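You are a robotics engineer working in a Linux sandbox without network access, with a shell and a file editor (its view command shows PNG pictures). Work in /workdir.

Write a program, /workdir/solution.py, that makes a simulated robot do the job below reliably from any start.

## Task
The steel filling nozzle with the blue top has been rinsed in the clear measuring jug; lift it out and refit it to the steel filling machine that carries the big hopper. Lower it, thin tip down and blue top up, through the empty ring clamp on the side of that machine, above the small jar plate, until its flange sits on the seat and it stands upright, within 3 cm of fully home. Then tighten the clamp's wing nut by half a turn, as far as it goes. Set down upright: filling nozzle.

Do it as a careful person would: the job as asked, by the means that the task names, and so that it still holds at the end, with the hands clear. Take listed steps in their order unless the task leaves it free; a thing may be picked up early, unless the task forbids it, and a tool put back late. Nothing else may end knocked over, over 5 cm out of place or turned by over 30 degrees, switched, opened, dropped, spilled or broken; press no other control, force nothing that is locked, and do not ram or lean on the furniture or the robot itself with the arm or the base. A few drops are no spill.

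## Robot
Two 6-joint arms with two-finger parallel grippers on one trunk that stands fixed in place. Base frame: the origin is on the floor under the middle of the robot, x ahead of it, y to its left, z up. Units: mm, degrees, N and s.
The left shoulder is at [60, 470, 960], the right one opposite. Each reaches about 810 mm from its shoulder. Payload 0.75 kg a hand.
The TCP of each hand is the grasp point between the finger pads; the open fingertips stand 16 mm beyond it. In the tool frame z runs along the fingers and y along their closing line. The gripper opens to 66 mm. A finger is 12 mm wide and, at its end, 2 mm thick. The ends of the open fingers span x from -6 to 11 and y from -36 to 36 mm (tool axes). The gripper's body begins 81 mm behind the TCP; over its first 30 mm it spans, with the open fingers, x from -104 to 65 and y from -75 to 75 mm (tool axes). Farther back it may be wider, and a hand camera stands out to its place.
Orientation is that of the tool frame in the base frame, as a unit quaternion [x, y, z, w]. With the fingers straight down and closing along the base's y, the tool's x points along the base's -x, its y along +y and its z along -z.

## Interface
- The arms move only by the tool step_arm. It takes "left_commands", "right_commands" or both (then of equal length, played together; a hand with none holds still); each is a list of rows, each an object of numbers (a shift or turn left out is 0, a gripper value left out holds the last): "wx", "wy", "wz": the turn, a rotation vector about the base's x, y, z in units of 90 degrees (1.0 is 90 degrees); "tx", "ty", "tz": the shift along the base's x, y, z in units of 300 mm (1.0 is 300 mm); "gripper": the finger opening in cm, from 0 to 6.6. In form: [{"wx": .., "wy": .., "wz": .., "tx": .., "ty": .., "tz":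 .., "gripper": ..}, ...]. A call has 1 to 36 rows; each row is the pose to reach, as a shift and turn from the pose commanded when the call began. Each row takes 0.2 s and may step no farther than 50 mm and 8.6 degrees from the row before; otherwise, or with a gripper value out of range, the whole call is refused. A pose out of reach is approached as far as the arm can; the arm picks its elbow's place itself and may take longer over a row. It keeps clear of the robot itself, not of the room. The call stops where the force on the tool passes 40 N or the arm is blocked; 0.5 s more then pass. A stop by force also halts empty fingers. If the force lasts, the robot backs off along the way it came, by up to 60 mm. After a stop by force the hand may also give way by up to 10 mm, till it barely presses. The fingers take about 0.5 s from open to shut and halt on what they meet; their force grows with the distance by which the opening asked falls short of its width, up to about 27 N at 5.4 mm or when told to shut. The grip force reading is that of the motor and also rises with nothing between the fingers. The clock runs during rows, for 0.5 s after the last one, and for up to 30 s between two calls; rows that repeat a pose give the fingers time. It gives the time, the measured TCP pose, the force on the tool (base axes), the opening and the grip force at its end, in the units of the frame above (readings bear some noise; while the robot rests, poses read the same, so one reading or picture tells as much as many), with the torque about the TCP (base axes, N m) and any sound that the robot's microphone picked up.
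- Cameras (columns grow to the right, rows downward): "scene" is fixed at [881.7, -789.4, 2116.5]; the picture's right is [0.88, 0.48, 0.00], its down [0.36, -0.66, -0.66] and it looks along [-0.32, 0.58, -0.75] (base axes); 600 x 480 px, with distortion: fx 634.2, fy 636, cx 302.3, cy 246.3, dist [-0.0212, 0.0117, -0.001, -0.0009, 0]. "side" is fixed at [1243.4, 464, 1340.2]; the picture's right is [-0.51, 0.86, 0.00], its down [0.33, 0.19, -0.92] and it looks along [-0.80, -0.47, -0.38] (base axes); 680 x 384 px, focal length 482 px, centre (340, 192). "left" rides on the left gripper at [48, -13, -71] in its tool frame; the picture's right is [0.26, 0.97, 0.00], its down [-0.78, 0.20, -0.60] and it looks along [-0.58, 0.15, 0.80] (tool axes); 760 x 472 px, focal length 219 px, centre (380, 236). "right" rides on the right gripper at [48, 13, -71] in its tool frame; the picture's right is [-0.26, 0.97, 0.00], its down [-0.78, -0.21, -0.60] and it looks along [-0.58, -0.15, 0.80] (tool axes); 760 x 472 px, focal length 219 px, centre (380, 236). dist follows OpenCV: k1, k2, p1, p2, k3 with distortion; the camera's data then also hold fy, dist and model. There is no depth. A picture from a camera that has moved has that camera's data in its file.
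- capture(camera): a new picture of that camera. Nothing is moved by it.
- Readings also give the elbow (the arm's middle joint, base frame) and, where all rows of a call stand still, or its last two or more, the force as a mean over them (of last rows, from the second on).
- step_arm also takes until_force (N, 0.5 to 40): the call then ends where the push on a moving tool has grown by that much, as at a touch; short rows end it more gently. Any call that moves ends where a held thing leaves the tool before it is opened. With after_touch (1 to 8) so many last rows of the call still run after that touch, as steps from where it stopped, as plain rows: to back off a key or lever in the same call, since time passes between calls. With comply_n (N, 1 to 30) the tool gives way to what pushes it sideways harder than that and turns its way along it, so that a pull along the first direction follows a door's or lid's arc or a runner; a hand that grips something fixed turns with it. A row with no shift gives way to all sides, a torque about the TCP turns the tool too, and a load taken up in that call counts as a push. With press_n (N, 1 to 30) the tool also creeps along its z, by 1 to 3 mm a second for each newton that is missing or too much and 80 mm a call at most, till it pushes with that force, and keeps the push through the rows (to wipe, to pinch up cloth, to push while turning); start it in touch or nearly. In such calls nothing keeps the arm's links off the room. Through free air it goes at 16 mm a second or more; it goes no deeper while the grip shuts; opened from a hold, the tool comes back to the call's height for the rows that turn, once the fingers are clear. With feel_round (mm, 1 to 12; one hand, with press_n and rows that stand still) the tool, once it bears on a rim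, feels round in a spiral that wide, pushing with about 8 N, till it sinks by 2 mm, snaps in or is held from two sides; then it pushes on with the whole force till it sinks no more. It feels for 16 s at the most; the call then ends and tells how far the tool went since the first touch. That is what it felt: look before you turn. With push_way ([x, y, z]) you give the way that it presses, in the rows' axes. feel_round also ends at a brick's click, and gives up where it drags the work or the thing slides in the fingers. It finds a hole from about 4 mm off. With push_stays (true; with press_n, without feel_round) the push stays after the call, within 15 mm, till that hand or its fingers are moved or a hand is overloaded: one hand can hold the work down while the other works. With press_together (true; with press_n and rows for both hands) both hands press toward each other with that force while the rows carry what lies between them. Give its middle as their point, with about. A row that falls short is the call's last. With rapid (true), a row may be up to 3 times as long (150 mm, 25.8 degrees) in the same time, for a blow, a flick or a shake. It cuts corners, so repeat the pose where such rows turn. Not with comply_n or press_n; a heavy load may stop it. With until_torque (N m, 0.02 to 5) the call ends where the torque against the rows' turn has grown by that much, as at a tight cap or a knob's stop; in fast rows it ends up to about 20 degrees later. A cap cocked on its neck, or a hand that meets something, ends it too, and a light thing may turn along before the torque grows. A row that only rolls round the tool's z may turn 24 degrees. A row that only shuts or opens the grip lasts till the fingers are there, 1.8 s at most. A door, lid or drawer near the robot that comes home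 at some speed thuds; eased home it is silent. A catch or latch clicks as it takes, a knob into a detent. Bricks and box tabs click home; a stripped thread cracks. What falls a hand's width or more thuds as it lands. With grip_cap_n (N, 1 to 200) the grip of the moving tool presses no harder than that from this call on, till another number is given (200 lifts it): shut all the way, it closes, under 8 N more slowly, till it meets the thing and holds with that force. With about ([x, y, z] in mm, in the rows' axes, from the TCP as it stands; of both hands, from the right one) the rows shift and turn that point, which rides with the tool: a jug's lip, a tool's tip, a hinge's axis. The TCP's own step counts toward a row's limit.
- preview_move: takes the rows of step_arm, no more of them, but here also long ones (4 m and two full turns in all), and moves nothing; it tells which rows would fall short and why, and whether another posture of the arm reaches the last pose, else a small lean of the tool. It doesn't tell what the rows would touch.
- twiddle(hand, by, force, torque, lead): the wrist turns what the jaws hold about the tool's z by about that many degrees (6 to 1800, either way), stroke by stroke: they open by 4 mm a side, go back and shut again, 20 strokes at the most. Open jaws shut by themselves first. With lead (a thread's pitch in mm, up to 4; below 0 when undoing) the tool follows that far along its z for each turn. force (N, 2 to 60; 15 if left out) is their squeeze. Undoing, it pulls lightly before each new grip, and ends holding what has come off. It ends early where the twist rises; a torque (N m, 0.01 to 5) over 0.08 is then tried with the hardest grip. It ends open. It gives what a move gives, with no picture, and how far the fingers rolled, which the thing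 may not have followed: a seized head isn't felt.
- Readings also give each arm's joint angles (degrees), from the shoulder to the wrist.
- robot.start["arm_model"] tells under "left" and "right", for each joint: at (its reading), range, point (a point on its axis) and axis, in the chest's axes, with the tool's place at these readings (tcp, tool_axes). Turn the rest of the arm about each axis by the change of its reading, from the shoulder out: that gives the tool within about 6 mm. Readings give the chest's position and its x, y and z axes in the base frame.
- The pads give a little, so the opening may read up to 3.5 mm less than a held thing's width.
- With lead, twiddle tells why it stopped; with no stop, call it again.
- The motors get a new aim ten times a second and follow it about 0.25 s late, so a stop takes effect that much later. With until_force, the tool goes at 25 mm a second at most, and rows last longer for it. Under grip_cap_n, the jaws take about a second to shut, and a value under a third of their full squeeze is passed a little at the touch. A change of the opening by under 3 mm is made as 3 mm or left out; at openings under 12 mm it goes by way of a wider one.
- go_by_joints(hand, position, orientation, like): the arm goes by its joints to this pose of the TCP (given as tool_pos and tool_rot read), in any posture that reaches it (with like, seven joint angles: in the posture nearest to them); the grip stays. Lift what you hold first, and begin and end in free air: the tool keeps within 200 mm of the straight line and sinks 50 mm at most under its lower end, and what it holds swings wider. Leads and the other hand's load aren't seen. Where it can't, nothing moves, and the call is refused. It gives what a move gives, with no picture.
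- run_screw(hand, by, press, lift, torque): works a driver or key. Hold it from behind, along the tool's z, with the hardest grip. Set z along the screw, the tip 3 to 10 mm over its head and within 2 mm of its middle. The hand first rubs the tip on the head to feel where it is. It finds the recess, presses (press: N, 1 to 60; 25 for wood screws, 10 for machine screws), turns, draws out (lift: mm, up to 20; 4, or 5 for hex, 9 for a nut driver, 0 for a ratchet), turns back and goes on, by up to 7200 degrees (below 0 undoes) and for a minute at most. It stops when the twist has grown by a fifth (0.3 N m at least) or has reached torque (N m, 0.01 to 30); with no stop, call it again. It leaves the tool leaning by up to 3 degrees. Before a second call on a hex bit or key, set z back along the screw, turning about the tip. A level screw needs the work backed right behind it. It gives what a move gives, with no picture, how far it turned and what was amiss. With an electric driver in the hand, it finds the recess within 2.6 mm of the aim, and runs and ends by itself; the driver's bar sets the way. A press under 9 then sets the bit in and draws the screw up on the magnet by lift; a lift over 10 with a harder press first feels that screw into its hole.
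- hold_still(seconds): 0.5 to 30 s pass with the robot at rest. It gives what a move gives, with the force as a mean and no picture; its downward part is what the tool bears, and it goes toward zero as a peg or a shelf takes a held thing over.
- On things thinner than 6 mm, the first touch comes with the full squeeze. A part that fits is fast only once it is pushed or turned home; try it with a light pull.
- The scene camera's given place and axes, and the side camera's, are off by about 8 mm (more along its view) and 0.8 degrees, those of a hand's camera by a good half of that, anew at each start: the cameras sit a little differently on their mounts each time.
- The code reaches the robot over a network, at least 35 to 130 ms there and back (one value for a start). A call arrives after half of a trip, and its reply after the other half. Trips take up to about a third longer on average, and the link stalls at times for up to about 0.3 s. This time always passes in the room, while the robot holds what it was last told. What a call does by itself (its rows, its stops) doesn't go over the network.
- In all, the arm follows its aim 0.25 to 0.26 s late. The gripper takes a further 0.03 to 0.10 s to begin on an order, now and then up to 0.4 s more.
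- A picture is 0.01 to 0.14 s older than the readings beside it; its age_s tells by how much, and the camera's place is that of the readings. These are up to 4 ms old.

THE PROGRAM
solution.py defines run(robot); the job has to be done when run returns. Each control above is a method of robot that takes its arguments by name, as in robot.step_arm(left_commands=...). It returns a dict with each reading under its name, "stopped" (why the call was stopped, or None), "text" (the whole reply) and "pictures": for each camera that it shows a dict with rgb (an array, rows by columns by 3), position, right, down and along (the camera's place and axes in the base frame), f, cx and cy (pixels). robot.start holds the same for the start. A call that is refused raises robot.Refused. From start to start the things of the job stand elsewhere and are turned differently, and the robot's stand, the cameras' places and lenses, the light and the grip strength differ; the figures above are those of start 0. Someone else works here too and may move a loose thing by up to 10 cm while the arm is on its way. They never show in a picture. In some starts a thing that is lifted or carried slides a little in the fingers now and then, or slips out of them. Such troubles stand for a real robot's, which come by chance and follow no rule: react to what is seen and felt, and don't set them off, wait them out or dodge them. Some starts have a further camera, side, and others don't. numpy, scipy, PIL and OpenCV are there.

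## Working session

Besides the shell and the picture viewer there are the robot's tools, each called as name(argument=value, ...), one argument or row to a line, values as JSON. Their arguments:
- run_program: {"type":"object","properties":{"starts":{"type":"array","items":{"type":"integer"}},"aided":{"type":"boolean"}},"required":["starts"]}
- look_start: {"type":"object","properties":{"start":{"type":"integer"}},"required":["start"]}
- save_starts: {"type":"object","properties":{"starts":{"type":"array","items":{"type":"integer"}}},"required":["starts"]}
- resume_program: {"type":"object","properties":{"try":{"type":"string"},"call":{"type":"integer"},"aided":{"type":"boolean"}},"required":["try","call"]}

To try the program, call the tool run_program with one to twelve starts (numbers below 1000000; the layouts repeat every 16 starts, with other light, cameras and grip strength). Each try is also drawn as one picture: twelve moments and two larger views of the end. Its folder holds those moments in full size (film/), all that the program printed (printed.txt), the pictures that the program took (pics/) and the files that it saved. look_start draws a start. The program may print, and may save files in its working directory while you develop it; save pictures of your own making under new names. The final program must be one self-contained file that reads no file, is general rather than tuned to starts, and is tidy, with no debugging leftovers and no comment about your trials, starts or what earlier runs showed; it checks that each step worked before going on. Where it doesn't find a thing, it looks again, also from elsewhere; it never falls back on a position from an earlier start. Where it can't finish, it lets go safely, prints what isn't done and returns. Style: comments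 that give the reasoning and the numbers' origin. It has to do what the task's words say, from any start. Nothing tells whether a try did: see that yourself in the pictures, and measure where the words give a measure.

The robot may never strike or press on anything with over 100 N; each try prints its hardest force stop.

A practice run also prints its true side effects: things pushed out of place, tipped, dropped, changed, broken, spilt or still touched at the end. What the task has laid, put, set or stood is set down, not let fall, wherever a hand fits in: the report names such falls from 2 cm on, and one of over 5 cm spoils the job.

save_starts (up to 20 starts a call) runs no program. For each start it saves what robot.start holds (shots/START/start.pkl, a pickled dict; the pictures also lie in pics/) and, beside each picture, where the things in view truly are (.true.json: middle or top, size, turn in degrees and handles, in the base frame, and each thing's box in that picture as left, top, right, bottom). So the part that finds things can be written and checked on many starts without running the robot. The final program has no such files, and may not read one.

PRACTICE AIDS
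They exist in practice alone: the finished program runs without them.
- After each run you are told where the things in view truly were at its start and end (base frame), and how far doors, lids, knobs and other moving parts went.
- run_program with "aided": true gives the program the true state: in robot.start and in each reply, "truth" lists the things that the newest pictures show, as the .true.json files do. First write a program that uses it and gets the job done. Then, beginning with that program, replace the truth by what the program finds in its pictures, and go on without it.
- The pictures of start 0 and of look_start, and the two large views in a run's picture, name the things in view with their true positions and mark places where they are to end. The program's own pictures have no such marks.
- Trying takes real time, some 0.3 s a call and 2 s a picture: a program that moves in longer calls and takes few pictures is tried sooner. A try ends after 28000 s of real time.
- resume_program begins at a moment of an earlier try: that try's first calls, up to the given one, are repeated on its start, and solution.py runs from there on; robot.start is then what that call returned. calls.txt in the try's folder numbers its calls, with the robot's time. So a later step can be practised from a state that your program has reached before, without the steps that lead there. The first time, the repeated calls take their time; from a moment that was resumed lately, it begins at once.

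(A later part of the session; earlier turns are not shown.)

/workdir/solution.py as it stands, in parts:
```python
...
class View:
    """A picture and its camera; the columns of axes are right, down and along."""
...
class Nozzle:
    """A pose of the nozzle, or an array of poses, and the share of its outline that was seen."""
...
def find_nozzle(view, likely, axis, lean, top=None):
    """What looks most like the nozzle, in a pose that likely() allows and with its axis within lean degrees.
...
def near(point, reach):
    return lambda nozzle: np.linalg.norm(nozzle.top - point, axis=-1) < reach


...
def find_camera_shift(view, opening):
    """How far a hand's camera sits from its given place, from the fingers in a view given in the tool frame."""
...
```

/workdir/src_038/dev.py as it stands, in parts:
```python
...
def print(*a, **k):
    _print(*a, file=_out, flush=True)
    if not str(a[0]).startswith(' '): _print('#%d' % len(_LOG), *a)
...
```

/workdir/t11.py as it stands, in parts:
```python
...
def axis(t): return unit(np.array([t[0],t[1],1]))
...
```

```bash
cd /workdir && for d in runs/038_start* runs/039_start*; do echo "$d $(wc -l < $d/calls.txt) calls, $(ls $d/pics/*.png | wc -l) pics"; done; cat t40.py; cat src/p3_job.py
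```

```text
runs/038_start128 62 calls, 27 pics
runs/038_start129 73 calls, 27 pics
runs/038_start130 61 calls, 27 pics
runs/038_start131 74 calls, 27 pics
runs/038_start132 65 calls, 27 pics
runs/038_start133 64 calls, 27 pics
runs/038_start134 61 calls, 27 pics
runs/038_start135 64 calls, 27 pics
runs/039_start136 63 calls, 27 pics
runs/039_start137 63 calls, 27 pics
runs/039_start138 79 calls, 27 pics
runs/039_start139 62 calls, 27 pics
runs/039_start140 83 calls, 35 pics
runs/039_start141 71 calls, 27 pics
runs/039_start142 62 calls, 27 pics
runs/039_start143 62 calls, 28 pics
import json, sys, cv2, numpy as np
from solution import *
np.set_printoptions(precision=1, suppress=True)
d = sys.argv[1]; side = sys.argv[2]
sg = -1 if side == 'left' else 1
right = np.array([-0.26*sg, 0.97, 0]); down = np.array([-0.78, -0.2*sg, -0.6]); along = np.array([-0.58, -0.15*sg, 0.8])
def load(n, shift=0):
    p = json.load(open(f'runs/{d}/pics/{n:03d}_{side}.json')); p['rgb'] = cv2.imread(f'runs/{d}/pics/{n:03d}_{side}.png')[..., ::-1]
    p.update(position=np.array([48., 13*sg, -71]) + shift, right=right, down=down, along=along)
    return View(p)
shift, seen = find_camera_shift(load(0), 66); print('shift', shift, seen)
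last = Nozzle(np.array([56., 0, 0]), np.array([1., 0, 0]))
for n in map(int, sys.argv[3:]):
    v = load(n, shift)
    a = find_nozzle(v, near(last.top, 60), last.axis, 5, last.top)
    b = find_nozzle(v, near(last.top, 120), last.axis, 35)
    f = lambda z: '%s %s %.2f' % (z.top, np.degrees(np.arcsin(z.axis[1:])), z.seen) if z.top is not None else None
    print(n, f(a), '|', f(b))
    if a.seen > .45: last = a


# ---------------------------------------------------------------- the job

# Places for the fingers, below the cap's top. The hexagon is as near to the nozzle's weight as the jug's rim lets
# them come. The label, just above it, serves where the nozzle leans on that rim, and for a grip that has to slide.
HEXAGON, LABEL = 56.0, 42.0
SEEN = 0.45             # of an outline; the right thing shows 0.55 to 0.85 of it, and look-alikes up to 0.35
OVERHEAD = 190.0        # a level hand this far over the ring clears the standing nozzle with all its parts
# The places that the TCP passes, as (back along the fingers, up), from the cap's top and from the ring.
WAY_AT_JUG = [(80, 130), (60, -HEXAGON), (0, -HEXAGON), (0, 40), (30, 120)]
WAY_AT_RING = [(90, OVERHEAD), (0, 210), (0, 90), (90, 90)]
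# Points on the hand's underside and flanks, in the tool frame: fingers, body, housing and wrist.
HAND = np.array([[x, side * y, z] for side in (-1, 0, 1) for x, y, z in (
    (-6, 30, 16), (-21, 36, -40), (-30, 45, -70), (-35, 75, -81), (-35, 75, -111), (35, 75, -81), (65, 30, -81),
    (-70, 35, -81), (-104, 35, -81), (-104, 35, -125), (-35, 35, -200))])


class Lost(Unfinished):
    """The nozzle is no longer in the fingers."""


class BadGrip(Unfinished):
    """The nozzle is still held, but the job can't go on with this grip."""


class Job:
    def __init__(self, robot):
        self.robot = robot
        self.room = find_room(View(robot.start['pictures']['scene']))
        self.arms = [Arm(robot, side, self.room) for side in ('left', 'right')]
        self.arm, self.bend = None, 1       # the arm that works, and the way its wrist is bent
        self.ring = self.ring_pin = None
        self.nozzle = None                  # as last seen
        self.held = None                    # the nozzle in the tool frame, while it is in the fingers
        self.jug = None                     # the middle of the jug's floor

    # ---- looking round

    def fixed_view(self, camera):
        view = View(self.robot.capture(camera=camera)['pictures'][camera])
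        view.axes = turn(view_error(view, self.room, 2)[0]) @ view.axes
        return view

    def wide_views(self):
        """Views of the bench, as many as are asked for: the fixed cameras', then the hands' from high up."""
        cameras = [name for name in ('scene', 'side') if name in self.robot.start['pictures']]
        for camera in cameras:
            yield self.fixed_view(camera)
        for arm in self.arms:
            self.stand_aside(arm)
        for camera in cameras:
            yield self.fixed_view(camera)
        for arm in self.arms:
            inward = -np.sign(arm.shoulder[1])
            for heading in (45, 10, -30):
                place = arm.shoulder + turn(UP * inward * (heading + 10)) @ [420, 0, 330]
                arm.travel(place, hand_pose(inward * (heading - 10), 10))
                yield arm.look()
            self.stand_aside(arm)

    def stand_aside(self, arm):
        """Takes a hand up and in front of its own shoulder, away from the work."""
        place, down = arm.shoulder + [240, 0, 200], hand_pose(0, 90, 180)
        if np.linalg.norm(arm.pos - place) > 30:
            arm.swing_to(arm.postures(place, down)[-1])

    def nozzle_in(self, view):
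        """The nozzle standing on the bench within the arms' reach, from a wide view."""
        height = self.ring[2] + CAP_IN_JUG

        def likely(nozzle):
            ahead, up = nozzle.top[..., 0], nozzle.top[..., 2]
            return (np.abs(up - height) < 80) & (ahead > 100) & (ahead < self.ring[0] + 150)

        nozzle = find_nozzle(view, likely, UP, 4)
        if nozzle.seen > SEEN:      # from afar its height tells the distance better than its size does
            ray = nozzle.top - view.pos
            return Nozzle(view.pos + ray * (height - view.pos[2]) / ray[2], UP, nozzle.seen)

    def survey(self):
        """Finds the machine and the nozzle, chooses the arm, and makes sure of the ring from close by."""
        views = []
        for view in self.wide_views():
            views.append(view)
            self.ring, sure = find_machine(view, self.room)
            if sure < SEEN:
                continue
            self.nozzle = next(filter(None, map(self.nozzle_in, views)), None)
            if self.nozzle and self.choose_arm() and self.inspect_ring():
                self.jug = self.nozzle.tip
                return
        raise Unfinished('the ring clamp and the nozzle were not both found within one arm\'s reach')

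    def heading_for(self, arm, bend, point, way):
        """How good the best heading of the level hand is for a way, and that heading.

        The hand comes as squarely from the front as the arm's comfort allows: the hopper is beside the ring.
        """
        def merit(heading):
            axes = hand_pose(heading)
            ease = min(arm.ease(point - back * axes[:, 2] + up * UP, axes, bend) for back, up in way)
            return ease - abs(heading - bearing(self.room[:, 0])) / 200

        return max((merit(heading), heading) for heading in span(90, 2.0))

    def level_axes(self, point, way):
        return hand_pose(self.heading_for(self.arm, self.bend, point, way)[1])

    def choose_arm(self):
        def merit(choice):
            return min(self.heading_for(*choice, self.nozzle.top, WAY_AT_JUG)[0],
                       self.heading_for(*choice, self.ring, WAY_AT_RING)[0])

        self.arm, self.bend = max(((arm, bend) for arm in self.arms for bend in (1, -1)), key=merit)
        if merit((self.arm, self.bend)) < -0.5:
            return False
        idle = self.arms[self.arm is self.arms[0]]
        if min(np.linalg.norm((idle.pos - place)[:2]) for place in (self.nozzle.top, self.ring)) < 350:
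            self.stand_aside(idle)
        return True

    def inspect_ring(self):
        arm, axes = self.arm, self.level_axes(self.ring, WAY_AT_RING)
        for back, aside in ((90, 0), (130, -30), (60, 20)):
            arm.travel(self.ring + OVERHEAD * UP - back * axes[:, 2] - aside * axes[:, 1], axes)
            ring, seen = find_ring(arm.look(), self.room, self.ring, 45, 30)
            if seen > 0.55:
                self.ring, self.ring_pin = ring, arm.pin(ring)
                return True
        return False

    def see_nozzle(self, reach, lean, view=None):
        """Looks for the nozzle near where it was, with the hand's camera. True if it is there."""
        view, last = view or self.arm.look(), self.nozzle

        def likely(nozzle):     # let go, it rests with its tip on the bench or just over it, or else in the ring
            tip = nozzle.tip - self.ring
            rests = (np.abs(tip[..., 2] - BENCH - 15) < 45) | (np.linalg.norm(tip[..., :2], axis=-1) < 40)
            return near(last.top, reach)(nozzle) & (rests | bool(self.held))

        nozzle = find_nozzle(view, near(last.top, min(reach, 60)), last.axis, 5, last.top)
        if nozzle.seen < SEEN + 0.2:
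            other = find_nozzle(view, likely, last.axis, lean)
            if other.seen > max(nozzle.seen, SEEN) + 0.05:      # a wider search meets more look-alikes
                nozzle = other
        if nozzle.seen > SEEN:
            self.nozzle = nozzle
        return nozzle.seen > SEEN

    def rise(self):
        """Takes the hand straight up, over all that stands on the bench; it rolls if the wrist would run out."""
        arm = self.arm
        pos = arm.pos + max(0, self.ring[2] + OVERHEAD - arm.pos[2]) * UP
        rolled = [arm.axes @ turn([0, 0, roll]) for roll in (0, -50, 50)]
        arm.go(pos, next((axes for axes in rolled if arm.line_to(arm.angles, pos, axes, line(0, 1, 10))), None))

    def look_down_at_nozzle(self):
        """Finds the nozzle from above: first over where it was, then round about."""
        arm = self.arm
        for shift in ((0, 0), (-70, 0), (0, 150), (0, -150), (-120, 250), (-120, -250)):
            place = np.r_[self.nozzle.below_top(LABEL)[:2] + shift, self.ring[2] + CAP_IN_JUG]
            merit, heading = self.heading_for(arm, self.bend, place, WAY_AT_JUG[:1])
            if merit > -0.3:
                axes = hand_pose(heading)
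                arm.travel(place + WAY_AT_JUG[0][1] * UP - WAY_AT_JUG[0][0] * axes[:, 2], axes)
                if self.see_nozzle(350, 65) and self.nozzle.lean < 45:
                    return
        raise Unfinished('the nozzle is not to be seen standing or leaning in the jug')

    # ---- taking the nozzle

    def clearance(self, pos, axes):
        """How far the hand keeps from the jug, the bench and the machine's side."""
        points = pos + HAND @ axes.T
        from_jug, from_ring = points - self.jug, (points - self.ring) @ self.room
        return np.min([np.maximum(np.linalg.norm(from_jug[:, :2], axis=1) - JUG_RADIUS, from_jug[:, 2] - JUG_DEPTH),
                       from_ring[:, 2] - BENCH + 20 * (HAND[:, 2] > 0),
                       np.maximum(-from_ring[:, 0] - 50, -from_ring[:, 1] - 70)])

    def way_for(self, first, poses):
        """How comfortably straight moves lead through these poses from the first angles: below 0 they don't."""
        arm, path = self.arm, [first]
        for pose in poses:
            part = arm.line_to(path[-1], *pose, line(0, 1, 8))
            if part is None:
                return -1
            path += part
        path = np.array(path)
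        to_limits = np.minimum(path - arm.limits[:, 0], arm.limits[:, 1] - path)[:, 3:].min()
        return min(1, to_limits / 15, (np.abs(path[:, 4]).min() - 8) / 15)      # a straight wrist loses its way

    def grip_for_leaning(self):
        """The hand's axes for a nozzle that leans in the jug, and the arm's angles above it.

        The fingers close square to it. They may slant along it, which keeps the housing off the rim, but the cap
        then hides more from the camera. The wrist keeps its posture, so that it can go on from there.
        """
        arm, nozzle = self.arm, self.nozzle
        grip, standing = nozzle.below_top(LABEL), self.jug + (NOZZLE_LENGTH - LABEL) * UP
        level = self.level_axes(standing + LABEL * UP, WAY_AT_JUG)
        choices = []
        for aside, slant in grid(span(90, 7.5), [0, 8, 16, 24]):
            upright = hand_pose(bearing(level[:, 2]) + aside, slant)
            axes = swing(UP, nozzle.axis) @ upright
            room = min(self.clearance(grip - back * axes[:, 2], axes) for back in (0, 30, 60))
            if room > 0 and axes[2, 2] < 0.1:       # with the fingers raised, the wrist would come near the bench
                merit = 1 + min(room, 12) / 12 - (slant / 22) ** 2 - abs(aside) / 200
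                choices.append((merit, aside, slant, axes, upright))
        best = (0, None, None)
        for merit, *_, axes, upright in sorted(choices, reverse=True):
            if merit + 1 < best[0]:
                break
            way = [(grip - 60 * axes[:, 2], axes), (grip, axes), (standing, upright), (standing, level)]
            above = np.r_[way[0][0][:2], self.ring[2] + OVERHEAD - 30]
            for first in arm.postures(above, axes):
                comfort = self.way_for(first, way)
                if comfort > 0 and first[4] < 0 and merit + comfort > best[0]:
                    best = (merit + comfort, axes, first)
        if not best[0]:
            raise Unfinished('the leaning nozzle can\'t be reached')
        return best[1:]

    def approach(self):
        """Brings the open fingers round the nozzle. It is seen anew at each step, as the jug may be moved."""
        arm = self.arm
        for _ in range(5):
            self.look_down_at_nozzle()
            if self.nozzle.lean < 5:
                self.jug, axes, depth = self.nozzle.tip, self.level_axes(self.nozzle.top, WAY_AT_JUG), HEXAGON
                arm.travel(self.nozzle.top + WAY_AT_JUG[0][1] * UP - WAY_AT_JUG[0][0] * axes[:, 2], axes)
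            else:
                if self.nozzle.lean > 12:       # it rests on the jug's rim, which tells where the jug is now
                    on_rim = self.nozzle.tip + self.nozzle.axis * JUG_DEPTH / self.nozzle.axis[2]
                    self.jug[:2] = on_rim[:2] - (JUG_RADIUS - 16) * unit(self.nozzle.axis[:2])
                (axes, angles), depth = self.grip_for_leaning(), LABEL
                arm.swing_to(angles)
            planned = self.nozzle.axis
            for back, within in ((60, 3), (25, 3), (0, [1.5, 1.5, 2])):
                before = self.nozzle
                if depth == LABEL:
                    axes, planned = swing(planned, before.axis) @ axes, before.axis
                arm.settle(before.below_top(depth) - back * axes[:, 2], axes, within)
                if not self.see_nozzle(160, 35) or np.linalg.norm(self.nozzle.top - before.top) > 6 + back / 4:
                    break
            else:
                return
            arm.go(arm.pos - (60 - back) * axes[:, 2])
            self.rise()
        raise Unfinished('the fingers could not be brought round the nozzle')

    def holding(self):
        # Its body is 28 mm thick; deep in the fingers, which form a V, that reads up to 13 mm less.
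        return 12 < self.arm.opening < 36 and self.arm.grip_force > 5

    def grip(self):
        arm = self.arm
        arm.fingers(0)
        self.held = self.nozzle.moved(-arm.axes.T @ arm.pos, arm.axes.T)
        arm.bear(True)
        self.see_held()

    def release(self):
        self.arm.fingers(44)
        self.arm.bear(False)
        self.held = None

    def back_off(self):
        arm = self.arm
        arm.fingers(66)
        arm.go(arm.pos - 80 * arm.axes[:, 2])

    def see_held(self):
        """Measures how the nozzle lies in the fingers, and gives the view."""
        arm = self.arm
        if not self.holding():      # the fingers may yet catch a nozzle that slides
            arm.fingers(0)
        view = arm.look()
        self.nozzle = self.held.moved(arm.pos, arm.axes)
        if not self.holding():
            raise Lost('it slipped out of the fingers')
        if not self.see_nozzle(120, 35, view):
            cap = find_cap(view, arm.pos, arm.axes)
            self.nozzle = cap if cap.seen > SEEN else Nozzle(self.nozzle.top, self.nozzle.axis)
        self.held = self.nozzle.moved(-arm.axes.T @ arm.pos, arm.axes.T)
        return view

    def tip_at(self, place, axes, lean=10.0):
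        """The hand's pose that has the held nozzle's tip at a place.

        The nozzle is upright, unless that stretches the arm, which then moves badly: each degree that it leans
        toward the hand, up to lean, brings the wrist 4.7 mm nearer.
        """
        axes = swing(axes @ self.held.axis, UP) @ axes
        short = 45 - self.arm.slack(place - axes @ self.held.tip, axes)
        axes = turn(np.clip(short / 4.7, 0, lean) * unit(np.cross(axes[:, 2], UP))) @ axes
        return place - axes @ self.held.tip, axes

    def too_high(self):
        """Whether the fingers are so near the top that the next slide would lose it."""
        return self.held.top[0] < LABEL - 12

    def badly_held(self, gap=52):
        """Whether only a fresh grip will do; gap is the least distance from the camera to the nozzle's axis.

        The fingers form a V, so each slip drives the nozzle toward the palm. From 52 mm on its cap begins to hide
        the ring, and from 40 its own flange. Tilted over 10 degrees the other way, it would bring the wrist down.
        """
        distance = np.linalg.norm(np.cross(self.arm.camera_pos - self.held.top, self.held.axis))
        return not self.held.seen or distance < gap or self.held.axis[2] > np.sin(np.radians(10))

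    def stand(self, axis):
        """Stands the held nozzle on the jug's floor. It turns about its tip, so the gasket there is not dragged."""
        arm, axes = self.arm, self.arm.axes
        foot = np.r_[self.nozzle.tip[:2], self.jug[2] - 2]
        spin = turn_between(np.eye(3), swing(self.nozzle.axis, axis))
        for share in line(0, 1, int(np.linalg.norm(spin) / 10) + 1)[1:]:
            turned = turn(share * spin) @ axes
            arm.go(foot - turned @ self.held.tip, turned, 30, False)
        self.see_held()

    def slide_grip(self):
        """Slides the fingers down the standing nozzle under a light squeeze; let go, it would topple."""
        arm = self.arm
        axes = swing(arm.axes[:, 0], self.nozzle.axis) @ arm.axes
        at_pads = self.held.below_top(self.held.top[0] / self.held.axis[0])
        arm.fingers(0, 4)
        # The soft arm stops some 8 mm short against the pads' friction.
        arm.go(self.nozzle.below_top(LABEL + 8) - axes @ at_pads, axes, 20, False)
        self.grip()

    def put_back(self):
        """Takes the held nozzle back to the jug, to be let go there."""
        arm, axes = self.arm, self.level_axes(self.jug + NOZZLE_LENGTH * UP, WAY_AT_JUG)
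        if np.linalg.norm((self.nozzle.tip - self.jug)[:2]) > JUG_RADIUS:
            arm.go(arm.pos + max(0, self.ring[2] + 30 - self.nozzle.tip[2]) * UP, None, 30)
            arm.go(*self.tip_at(self.jug + 180 * UP, axes), 60)
            self.see_held()
            self.lower_to(self.jug + 110 * UP, axes, 50)
        # Left standing free, it could topple and upset the jug. So it is laid over to the side that the wrist's
        # roll allows, 4 degrees short of the wall, and the opening finger lowers it the rest of the way.
        self.lower_to(self.jug + 8 * UP, axes, 40)
        side = np.sign(arm.roll_room(arm.angles) - np.ptp(arm.limits[5]) / 2) * axes[:, 1]
        self.stand(UP + np.tan(np.radians(12)) * side)

    def lift(self):
        """Lifts the nozzle by stages, and looks after each whether the wet steel has slid. True if it is out."""
        arm, axes = self.arm, self.level_axes(self.jug + NOZZLE_LENGTH * UP, WAY_AT_JUG)
        for height in (15, 35, 60, 95, 135, 175):
            if height < 20:     # straight up out of the gasket, then over the jug's middle
                arm.go(arm.pos + height * UP, None, 25)
            else:
                arm.go(*self.tip_at(self.jug + height * UP, axes, height / 18), 25 if height < 80 else 50)
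            self.see_held()
            if self.too_high() or self.badly_held():
                return False
        return True

    def pick(self):
        self.approach()
        self.grip()
        for _ in range(12):
            if self.nozzle.lean > 8 or self.too_high() or self.badly_held():
                # By the jug's wall it leans some degrees inward, which keeps its flange off that wall.
                self.stand(self.jug + 450 * UP - self.nozzle.tip)
            if self.badly_held():
                break
            if self.too_high():
                self.slide_grip()
            elif self.lift():
                return
        raise BadGrip('the nozzle has shifted too far in the fingers')

    # ---- seating it

    def lower_to(self, place, axes, speed):
        """Lowers the tip to a place, and gives by how much it was held up."""
        # The tube has 2 mm of play in the seat and jams if it leans more, so the deeper it is, the less it may lean.
        lean = np.degrees(2 / max(self.ring[2] - place[2], 12))
        self.arm.go(*self.tip_at(place, axes, lean), speed, False)
        self.see_held()
        return self.nozzle.tip[2] - place[2]

    def insert(self):
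        """Threads the tip through the seat's hole, which leaves it some 3 mm, and lowers the flange onto the clamp."""
        arm = self.arm
        self.ring = arm.unpin(self.ring_pin)
        axes, aim = self.level_axes(self.ring, WAY_AT_RING), np.zeros(3)
        arm.go(*self.tip_at(self.ring + 40 * UP - 70 * axes[:, 2], axes), 90)
        self.see_held()
        for _ in range(5):
            # Short steps in one direction: the joints' friction is then the same in the last, blind one.
            for height, within in ((36, 4), (19, 2.5), (5, 1.3)):
                arm.settle(*self.tip_at(self.ring + aim + height * UP, axes), [within, within, 7], self.held.tip, 30)
                ring, seen = find_ring(self.see_held(), self.room, self.ring, 12, 4)
                if seen > SEEN:
                    self.ring = ring
                if self.badly_held(40):
                    raise BadGrip('the nozzle has shifted too far in the fingers')
            if self.lower_to(self.ring + aim - 21 * UP, axes, 25) > 9:      # it sits on the hole's rim
                aim -= 0.4 * (self.nozzle.tip - self.ring) * [1, 1, 0]
            elif all(self.lower_to(self.ring + height * UP, axes, 25) < 9 for height in (-50, -80)):
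                break
        else:
            raise BadGrip('the tip does not enter the seat')
        for past in (4, 10, 16, 22):
            if self.lower_to(self.ring + (CAP_ON_RING - NOZZLE_LENGTH - past) * UP, axes, 15) > 4:
                break

    def at_ring(self):
        return np.linalg.norm((self.nozzle.tip - self.ring)[:2]) < 100

    def seated(self):
        """Whether the nozzle stands upright and home in the ring, as seen from here or else from above."""
        arm, axes = self.arm, self.level_axes(self.ring, WAY_AT_RING)
        at_home = near(self.ring + CAP_AT_HOME * UP, 28)        # the task allows 30 mm
        for back in (None, 90, 140):
            if back:
                self.rise()
                arm.travel(self.ring + OVERHEAD * UP - back * axes[:, 2], axes)
            nozzle = find_nozzle(arm.look(), at_home, UP, 5, self.ring + CAP_ON_RING * UP)
            if nozzle.seen > SEEN and nozzle.lean < 5 and np.linalg.norm((nozzle.tip - self.ring)[:2]) < 15:
                return True
        return False

    def refit(self):
        for _ in range(5):
            try:
                try:
                    self.pick()
                    self.insert()
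                except BadGrip as why:
                    print(f'Putting the nozzle back for a fresh grip: {why}.')
                    self.put_back()
            except Lost as why:
                print(f'Looking for the nozzle: {why}.')
            self.release()
            self.back_off()
            if self.at_ring():
                break
            self.rise()
        else:
            raise Unfinished('the nozzle could not be kept in the fingers')
        if not self.seated():
            raise Unfinished('the nozzle does not stand home in the ring')

    # ---- the wing nut

    def nut_pose(self, back, roll):
        """The fingers point along the nut's axis, but for a little pitch that lifts the wrist over the jug."""
        axes = self.room @ hand_pose(0, 8, roll)
        return self.ring + self.room @ WING - back * axes[:, 2], axes

    def stroke(self, turned):
        """Takes the wing by its faces and turns it clockwise, as far as the wrist goes or till the nut's stop.

        Gives how far the nut has been turned then, and whether the stop was felt.
        """
        arm = self.arm
        # Two rolls suit the wing: the one that leaves the wrist more room is taken.
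        choices = [(arm.roll_room(angles), roll, angles) for roll in (-90, 90)
                   for angles in arm.postures(*self.nut_pose(14, roll + turned))[:1]]
        choices = [choice for choice in choices if choice[0] < np.ptp(arm.limits[5]) - 12]
        if not choices:
            raise Unfinished('the wing nut is out of reach')
        room, roll, angles = max(choices)
        pos, axes = self.nut_pose(45 if turned else 90, roll + turned)
        arm.swing_to(arm.inverse(pos + (0 if turned else 70) * UP, axes, angles)[0])
        arm.fingers(40)
        for back, within in ((50, 6), (34, 3), (14, 2)):        # the fingertips end 4 mm short of the nut's hub
            arm.settle(*self.nut_pose(back, roll + turned), within)
        arm.fingers(0)
        # The nut rides on the clamp's front half, which a pull would open: so the hand bears on by half a mm.
        back, tight = (self.ring + self.room @ WING - arm.pos) @ arm.axes[:, 2] - 0.5, False
        for goal in [goal for goal in (60, 120, 170, 188, 196, 204, 212) if turned < goal < turned + room - 6]:
            if not 3 < arm.opening < 14:        # the wing is 6 mm thick, and lies a little askew in the fingers
                break
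            pos, axes = self.nut_pose(back, roll + goal)
            arm.go(pos, axes, 150, False)
            # Free, the wrist trails by under half a degree; the stop holds it back by 2 or 3.
            turned, tight = goal, goal > 170 and turn_between(arm.axes, axes) @ axes[:, 2] > 1.5
            if tight:
                break
        arm.go(arm.pos, None, 30, False)        # takes the strain out of the arm, or it springs as the fingers open
        arm.fingers(44)
        arm.go(*self.nut_pose(45, roll + turned - 15))
        return min(turned, 180), tight

    def tighten(self):
        turned = 0
        for _ in range(4):
            turned, tight = self.stroke(turned)
            if tight:
                break
        self.arm.go(self.arm.pos - 45 * self.room[:, 0] + 70 * UP)
        if not tight:
            raise Unfinished('the wing nut\'s stop was not felt')
        if not self.seated():
            raise Unfinished('the nozzle no longer stands home in the ring')

    # ---- giving up

    def set_down(self):
        """Leaves the held nozzle in the seat if its tip is in there, and else in the jug."""
        self.see_held()
        if self.at_ring() and self.nozzle.tip[2] < self.ring[2] + SEAT - 10:
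            self.lower_to(self.ring + (CAP_ON_RING - NOZZLE_LENGTH - 4) * UP, self.arm.axes, 15)
        else:
            self.put_back()

    def let_go(self):
        """Sets down what is held and takes the hand away; each step is tried, whatever came of the one before."""
        if self.arm:
            for step in [self.set_down] * bool(self.held) + [self.release, self.back_off, self.rise]:
                try:
                    step()
                except (Unfinished, self.robot.Refused) as why:
                    print(f'While letting go: {why}.')


def run(robot):
    job = Job(robot)
    to_do = 'the nozzle is not refitted and the wing nut is not tightened'
    try:
        job.survey()
        job.refit()
        to_do = 'the nozzle was seated, but the clamp is not known to be tight on it'
        job.tighten()
        print('Done: the nozzle stands in the ring clamp, and the wing nut is at its stop.')
    except (Unfinished, robot.Refused) as why:
        job.let_go()
        print(f'Not done: {to_do} ({why}).')
```

```bash
cd /workdir && for d in 038_start129 038_start131 039_start138 039_start140 039_start141 039_start136; do echo "== $d"; ls runs/$d/pics/*.png | xargs -n1 basename | tr '\n' ' '; echo; awk '{printf "%s:%s ", $1, substr($4,1,2)}' runs/$d/calls.txt; echo; done
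```

```text
== 038_start129
000_left.png 000_right.png 000_scene.png 000_side.png 001_scene.png 003_left.png 006_left.png 011_left.png 013_left.png 015_left.png 018_left.png 020_left.png 022_left.png 025_left.png 027_left.png 029_left.png 032_left.png 034_left.png 037_left.png 040_left.png 043_left.png 045_left.png 047_left.png 050_left.png 053_left.png 058_left.png 090_left.png 
1:ca 2:go 3:ca 4:st 5:ca 6:st 7:st 8:st 9:ca 10:st 11:ca 12:st 13:ca 14:st 15:ca 16:st 17:ca 18:st 19:ca 20:st 21:ca 22:st 23:ca 24:st 25:ca 26:st 27:ca 28:st 29:ca 30:st 31:ca 32:st 33:st 34:ca 35:st 36:ca 37:st 38:ca 39:st 40:ca 41:st 42:ca 43:st 44:ca 45:st 46:st 47:st 48:ca 49:go 50:st 51:st 52:st 53:st 54:st 55:st 56:st 57:st 58:st 59:st 60:st 61:st 62:go 63:st 64:st 65:st 66:st 67:st 68:st 69:st 70:st 71:st 72:st 73:ca 
== 038_start131
000_left.png 000_right.png 000_scene.png 000_side.png 001_scene.png 005_left.png 007_left.png 011_left.png 014_left.png 016_left.png 018_left.png 021_left.png 023_left.png 025_left.png 028_left.png 030_left.png 032_left.png 035_left.png 037_left.png 040_left.png 043_left.png 046_left.png 048_left.png 051_left.png 053_left.png 058_left.png 091_left.png 
1:ca 2:go 3:go 4:ca 5:st 6:ca 7:st 8:st 9:ca 10:st 11:ca 12:st 13:ca 14:st 15:ca 16:st 17:ca 18:st 19:ca 20:st 21:ca 22:st 23:ca 24:st 25:ca 26:st 27:ca 28:st 29:ca 30:st 31:ca 32:st 33:ca 34:st 35:st 36:ca 37:st 38:ca 39:st 40:ca 41:st 42:ca 43:st 44:ca 45:st 46:st 47:st 48:ca 49:go 50:st 51:st 52:st 53:st 54:st 55:st 56:st 57:st 58:st 59:st 60:st 61:go 62:st 63:st 64:st 65:st 66:st 67:st 68:st 69:st 70:st 71:st 72:st 73:st 74:ca 
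== 039_start138
000_left.png 000_right.png 000_scene.png 000_side.png 001_scene.png 005_left.png 007_left.png 014_left.png 016_left.png 019_left.png 021_left.png 023_left.png 026_left.png 028_left.png 030_left.png 033_left.png 035_left.png 038_left.png 040_left.png 043_left.png 045_left.png 047_left.png 050_left.png 052_left.png 055_left.png 060_left.png 098_left.png 
1:ca 2:go 3:go 4:ca 5:st 6:ca 7:st 8:st 9:st 10:st 11:ca 12:st 13:ca 14:st 15:ca 16:st 17:ca 18:st 19:ca 20:st 21:ca 22:st 23:ca 24:st 25:ca 26:st 27:ca 28:st 29:ca 30:st 31:ca 32:st 33:ca 34:st 35:ca 36:st 37:ca 38:st 39:ca 40:st 41:ca 42:st 43:ca 44:st 45:ca 46:st 47:st 48:st 49:ca 50:go 51:st 52:st 53:st 54:st 55:st 56:st 57:st 58:st 59:st 60:st 61:st 62:st 63:st 64:st 65:go 66:st 67:st 68:st 69:st 70:st 71:st 72:st 73:st 74:st 75:st 76:st 77:st 78:st 79:ca 
== 039_start140
000_left.png 000_right.png 000_scene.png 000_side.png 001_scene.png 003_left.png 006_left.png 010_left.png 012_left.png 014_left.png 017_left.png 019_left.png 021_left.png 024_left.png 026_left.png 028_left.png 031_left.png 033_left.png 036_left.png 038_left.png 044_left.png 046_left.png 049_left.png 051_left.png 056_left.png 058_left.png 061_left.png 063_left.png 067_left.png 069_left.png 071_left.png 074_left.png 076_left.png 081_left.png 100_left.png 
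1:ca 2:go 3:ca 4:st 5:ca 6:st 7:st 8:ca 9:st 10:ca 11:st 12:ca 13:st 14:ca 15:st 16:ca 17:st 18:ca 19:st 20:ca 21:st 22:ca 23:st 24:ca 25:st 26:ca 27:st 28:ca 29:st 30:ca 31:st 32:ca 33:st 34:st 35:st 36:st 37:ca 38:st 39:ca 40:st 41:ca 42:st 43:ca 44:st 45:st 46:st 47:ca 48:st 49:ca 50:st 51:ca 52:st 53:ca 54:st 55:st 56:ca 57:st 58:ca 59:st 60:ca 61:st 62:ca 63:st 64:ca 65:st 66:st 67:st 68:ca 69:go 70:st 71:st 72:st 73:st 74:st 75:st 76:st 77:st 78:st 79:st 80:st 81:st 82:st 83:ca 
== 039_start141
000_left.png 000_right.png 000_scene.png 000_side.png 001_scene.png 003_left.png 006_left.png 011_left.png 013_left.png 016_left.png 018_left.png 020_left.png 023_left.png 025_left.png 027_left.png 030_left.png 032_left.png 035_left.png 037_left.png 040_left.png 042_left.png 044_left.png 047_left.png 049_left.png 052_left.png 057_left.png 087_left.png 
1:ca 2:go 3:ca 4:st 5:ca 6:st 7:st 8:st 9:ca 10:st 11:ca 12:st 13:ca 14:st 15:ca 16:st 17:ca 18:st 19:ca 20:st 21:ca 22:st 23:ca 24:st 25:ca 26:st 27:ca 28:st 29:ca 30:st 31:ca 32:st 33:ca 34:st 35:ca 36:st 37:ca 38:st 39:ca 40:st 41:ca 42:st 43:ca 44:st 45:st 46:st 47:ca 48:go 49:st 50:st 51:st 52:st 53:st 54:st 55:st 56:st 57:st 58:st 59:st 60:go 61:st 62:st 63:st 64:st 65:st 66:st 67:st 68:st 69:st 70:st 71:ca 
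== 039_start136
000_left.png 000_right.png 000_scene.png 000_side.png 001_scene.png 003_left.png 006_left.png 010_left.png 012_left.png 014_left.png 017_left.png 019_left.png 021_left.png 024_left.png 026_left.png 028_left.png 031_left.png 034_left.png 036_left.png 039_left.png 043_left.png 046_left.png 048_left.png 051_left.png 053_left.png 058_left.png 078_left.png 
1:ca 2:go 3:ca 4:st 5:ca 6:st 7:st 8:ca 9:st 10:ca 11:st 12:ca 13:st 14:ca 15:st 16:ca 17:st 18:ca 19:st 20:ca 21:st 22:ca 23:st 24:ca 25:st 26:ca 27:st 28:ca 29:st 30:ca 31:st 32:ca 33:st 34:st 35:st 36:ca 37:st 38:ca 39:st 40:ca 41:st 42:ca 43:st 44:ca 45:st 46:st 47:st 48:ca 49:go 50:st 51:st 52:st 53:st 54:st 55:st 56:st 57:st 58:st 59:st 60:st 61:st 62:st 63:ca 
```

```bash
cd /workdir && cat > t50.py <<'EOF'
import json, sys, cv2, glob, os, numpy as np
from multiprocessing import Pool
from solution import *
np.set_printoptions(precision=0, suppress=True)
def one(d):
    files = sorted(glob.glob(f'{d}/pics/*_left.png')); fr = sorted(glob.glob(f'{d}/pics/*_right.png'))
    side = 'left' if len(files) > len(fr) else 'right'
    ns = [int(os.path.basename(f)[:3]) for f in (files if side == 'left' else fr)]
    sg = -1 if side == 'left' else 1
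    right = np.array([-0.26*sg, 0.97, 0]); down = np.array([-0.78, -0.2*sg, -0.6]); along = np.array([-0.58, -0.15*sg, 0.8])
    def load(n, shift=0):
        p = json.load(open(f'{d}/pics/{n:03d}_{side}.json')); p['rgb'] = cv2.imread(f'{d}/pics/{n:03d}_{side}.png')[..., ::-1]
        p.update(position=np.array([48., 13*sg, -71]) + shift, right=right, down=down, along=along)
        return View(p)
    shift, seen = find_camera_shift(load(0), 66)
    last = Nozzle(np.array([56., 0, 0]), np.array([1., 0, 0]))
    out = []
    for n in ns[5:-2]:
        v = load(n, shift)
        a = find_nozzle(v, near(last.top, 60), last.axis, 5, last.top)
        if a.seen < .65:
            b = find_nozzle(v, near(last.top, 120), last.axis, 35)
            if b.seen > max(a.seen, .45) + .05: a = b
        if a.seen > .45:
            last = a
            out.append('%d:%.0f/%.0f/%.0f°' % (n, a.top[0], a.top[2], np.degrees(np.arcsin(a.axis[2]))))
        else: out.append('%d:-' % n)
    return d + ' ' + side + '\n   ' + ' '.join(out)
if __name__ == '__main__':
    ds = sorted(glob.glob('runs/038_start*') + glob.glob('runs/039_start*'))
    with Pool(4) as p:
        for s in p.imap(one, ds): print(s, flush=True)
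EOF
OMP_NUM_THREADS=1 timeout 550 python3 t50.py
```

```text
runs/038_start128 left
   14:58/1/-0° 17:58/0/-0° 19:58/-0/-0° 21:58/-0/-0° 24:58/-0/-0° 26:58/-0/-0° 28:57/0/-0° 31:57/-0/-1° 34:57/1/0° 36:57/1/-0° 39:57/1/0° 41:57/1/0° 43:57/1/0° 46:57/1/0° 48:57/-0/-1° 51:57/-1/-1°
runs/038_start129 left
   15:57/-0/0° 18:56/-1/1° 20:56/-2/-0° 22:56/-2/-0° 25:56/-2/-0° 27:56/-2/-0° 29:56/-2/-0° 32:56/-2/-0° 34:56/-2/0° 37:56/-2/-0° 40:56/-2/-0° 43:56/-4/-1° 45:56/-5/-2° 47:56/-5/-2° 50:56/-5/-2° 53:56/-4/-1°
runs/038_start130 left
   14:58/0/-0° 17:57/0/-0° 19:57/0/-0° 21:57/0/-0° 24:57/0/-0° 26:57/0/-0° 28:57/0/-0° 31:57/-0/-0° 33:57/0/-0° 36:57/0/-0° 38:57/-0/-1° 40:57/-0/-1° 43:57/-0/-1° 45:57/-1/-2° 48:57/-2/-2° 50:57/-2/-2°
runs/038_start131 left
   16:58/0/0° 18:58/-3/-0° 21:58/-3/-1° 23:58/-3/-1° 25:58/-4/-1° 28:58/-4/-1° 30:58/-4/-1° 32:58/-4/-1° 35:58/-4/-1° 37:58/-4/-2° 40:58/-4/-2° 43:58/-4/-2° 46:58/-4/-2° 48:58/-4/-2° 51:58/-4/-2° 53:58/-4/-2°
runs/038_start132 right
   15:55/-1/0° 18:55/-1/0° 20:36/-0/0° 22:36/-1/0° 25:36/-1/0° 27:36/-0/0° 29:36/-1/0° 32:36/-1/0° 34:36/-1/0° 37:36/-1/0° 39:36/-1/0° 43:36/-0/0° 45:36/-1/0° 47:36/-1/0° 50:36/-1/0° 53:36/-1/0°
runs/038_start133 left
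   18:56/-0/-0° 20:56/-0/0° 23:55/-2/-0° 25:55/-2/-0° 27:55/-2/-0° 30:55/-2/-0° 32:55/-2/-0° 34:55/-2/-0° 37:55/-3/-0° 39:55/-3/-1° 42:55/-3/-1° 44:55/-4/-1° 46:55/-4/-1° 49:55/-4/-1° 51:55/-4/-1° 54:55/-3/-0°
runs/038_start134 left
   14:57/0/-0° 17:57/-0/-0° 19:57/-1/-1° 21:57/-1/-1° 24:57/-1/-1° 26:57/-1/-1° 28:57/-1/-1° 31:57/-1/-1° 34:57/-1/-0° 36:57/-1/-0° 39:57/-1/-0° 41:57/-1/-1° 43:57/-1/-1° 46:57/-1/-0° 48:57/-1/-0° 51:57/-1/-0°
runs/038_start135 left
   14:58/1/-0° 17:58/1/0° 19:58/-0/-1° 21:58/-0/-1° 24:58/0/-0° 26:58/0/-0° 28:58/-0/-1° 31:58/-0/-1° 34:58/-0/-1° 36:58/0/-0° 40:58/0/-0° 43:58/0/-0° 46:58/0/-0° 48:58/-1/-1° 51:57/-1/-1° 53:57/-2/-2°
runs/039_start136 left
   14:56/1/0° 17:56/2/1° 19:52/-3/-4° 21:52/-3/-4° 24:52/-4/-4° 26:52/-3/-4° 28:52/-4/-4° 31:52/-4/-4° 34:49/-4/-5° 36:49/-4/-5° 39:49/-4/-5° 43:49/-4/-4° 46:49/-4/-5° 48:49/-4/-5° 51:49/-4/-4° 53:49/-4/-4°
runs/039_start137 left
   16:55/0/0° 18:55/-1/0° 20:55/-1/0° 23:55/-1/0° 25:55/-1/0° 27:55/-1/0° 30:54/-1/0° 32:54/-1/0° 35:54/-1/0° 37:54/-1/0° 40:54/-1/0° 43:54/-1/0° 46:54/-1/0° 48:54/-1/0° 51:54/-1/0° 53:55/-0/1°
runs/039_start138 left
   19:59/1/-0° 21:59/1/-0° 23:59/0/-1° 26:59/0/-1° 28:59/0/-1° 30:59/0/-1° 33:59/0/-1° 35:59/0/-1° 38:59/-0/-1° 40:59/-0/-1° 43:59/-0/-1° 45:59/-0/-1° 47:59/-1/-2° 50:58/-2/-3° 52:58/-3/-4° 55:58/-3/-4°
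runs/039_start139 left
   14:58/1/-0° 17:58/2/0° 19:41/-1/-0° 22:41/-1/-0° 24:41/-1/-0° 27:41/-1/-0° 29:38/-5/-2° 31:38/-5/-2° 34:38/-5/-2° 37:38/-5/-2° 39:38/-5/-2° 43:38/-5/-2° 45:32/-5/-2° 48:32/-5/-2° 50:32/-5/-3° 53:32/-5/-3°
runs/039_start140 left
   14:58/1/-0° 17:58/1/0° 19:58/1/0° 21:58/1/0° 24:58/1/0° 26:58/0/-0° 28:58/1/-0° 31:58/0/-0° 33:58/1/0° 36:58/2/0° 38:58/1/-0° 44:58/0/-0° 46:58/2/1° 49:58/2/1° 51:58/2/1° 56:58/3/1° 58:58/3/2° 61:58/3/2° 63:58/4/3° 67:58/3/2° 69:58/4/3° 71:58/2/2° 74:58/4/2° 76:58/4/2°
runs/039_start141 left
   16:59/1/0° 18:59/1/0° 20:59/1/0° 23:59/1/0° 25:59/0/-0° 27:59/0/-0° 30:59/0/-0° 32:59/0/-0° 35:55/-1/-2° 37:55/-1/-2° 40:56/-2/-2° 42:55/-2/-2° 44:55/-1/-2° 47:55/-1/-2° 49:55/-2/-2° 52:55/-2/-2°
runs/039_start142 right
   14:55/-1/-0° 17:55/-2/-0° 19:55/-3/-1° 21:55/-3/-1° 24:55/-3/-1° 26:55/-3/-1° 28:55/-3/-1° 31:55/-3/-1° 33:55/-3/-1° 36:55/-3/-1° 38:55/-3/-1° 40:55/-3/-1° 43:55/-3/-1° 45:50/-8/-2° 48:51/-8/-2° 50:51/-7/-1°
runs/039_start143 right
   16:54/-1/0° 18:54/-2/0° 21:54/-3/-0° 23:54/-3/-0° 25:54/-3/-0° 28:54/-3/-0° 30:54/-3/-0° 32:54/-3/-0° 35:54/-3/-0° 37:54/-3/-0° 40:54/-3/-0° 42:54/-3/-0° 45:54/-3/-0° 47:54/-3/-0° 50:54/-3/-0° 52:54/-3/0°
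```

```bash
cd /workdir && python3 - <<'EOF'
import cv2, numpy as np, json
d='runs/039_start140/pics/'
ims=[]
for n in (33,36,38,44,46,49,51,56,58,61,63,67,69,71,74,76):
    im=cv2.imread(d+f'{n:03d}_left.png')
    p=json.load(open(d+f'{n:03d}_left.json'))
    c=im[60:330,230:530].copy()
    cv2.putText(c,f"{n} z={p['position'][2]:.0f}",(4,16),0,0.55,(0,255,255),2)
    ims.append(c)
    print(n, np.round(p['position'],1))
cv2.imwrite('m140.png',np.vstack([np.hstack(ims[i:i+4]) for i in range(0,16,4)]))
EOF
```

```text
33 [ 495.2  220.8 1285. ]
36 [ 565.1  220.9 1280.5]
38 [ 565.6  220.8 1265.5]
44 [ 563.8  219.9 1254.9]
46 [ 560.7  223.1 1241.6]
49 [ 562.9  219.3 1284. ]
51 [ 562.6  217.  1263.8]
56 [ 562.7  217.9 1251.8]
58 [ 558.2  217.2 1240.2]
61 [ 562.9  217.8 1280.1]
63 [ 563.2  217.3 1263.6]
67 [ 561.3  217.1 1248.1]
69 [ 562.7  218.1 1224.5]
71 [ 560.6  219.2 1195.9]
74 [ 563.2  219.3 1166.8]
76 [ 560.4  217.2 1150.3]
```

View /workdir/m140.png

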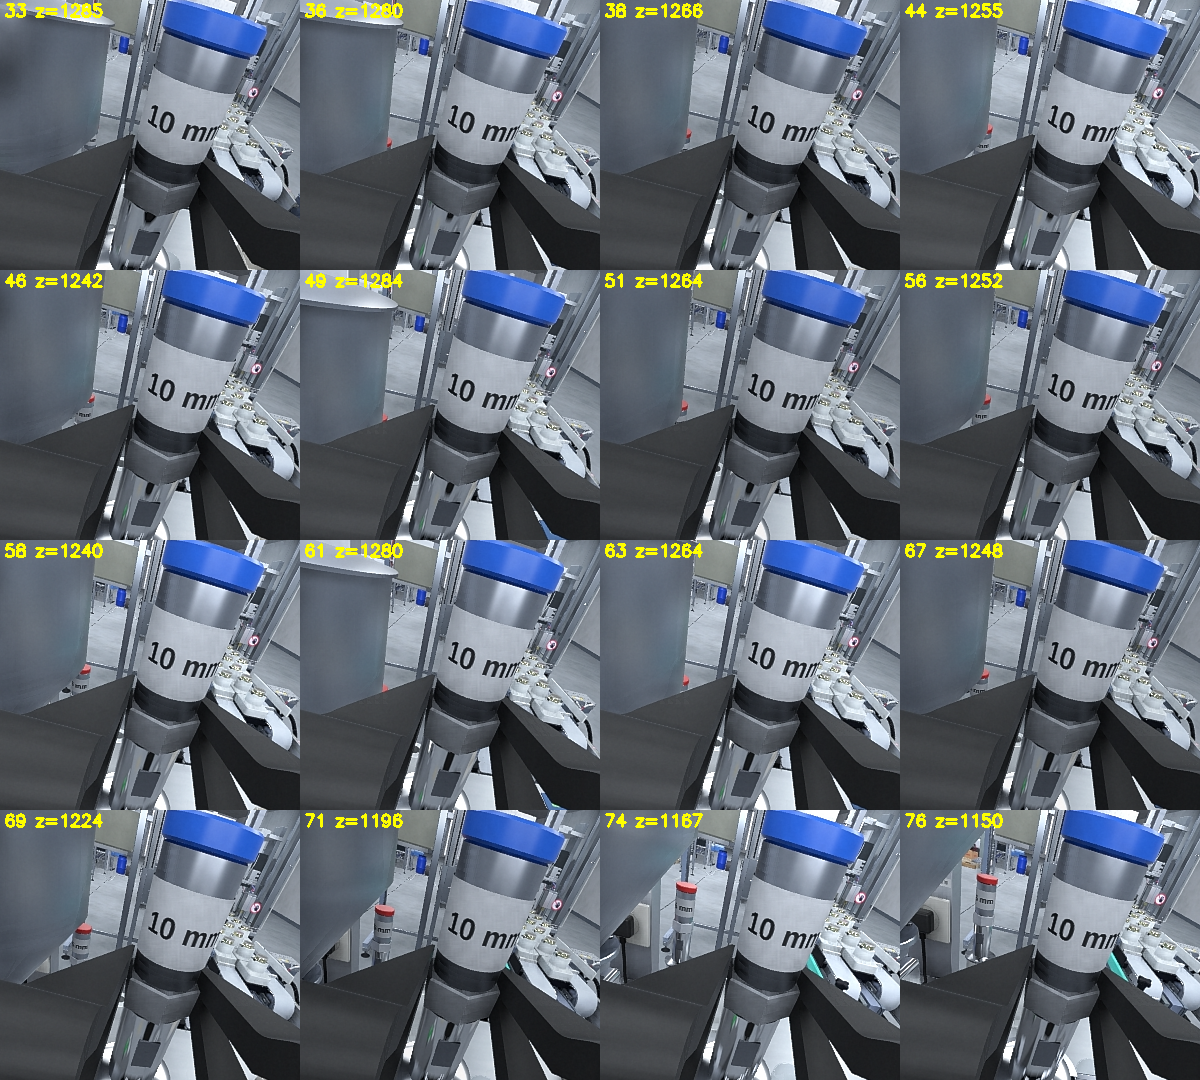

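```bash
cd /workdir && md5sum solution.py && python3 -c "import ast,sys; ast.parse(open('solution.py').read()); print('parses')" && grep -n "^import\|^from" solution.py; grep -n -i "open(\|truth\|imwrite\|pickle" solution.py
```

```text
9be29d6f3f97e22bda4031fdf9956bcc  solution.py
parses
8:import cv2
9:import numpy as np
10:from scipy.spatial.transform import Rotation
```

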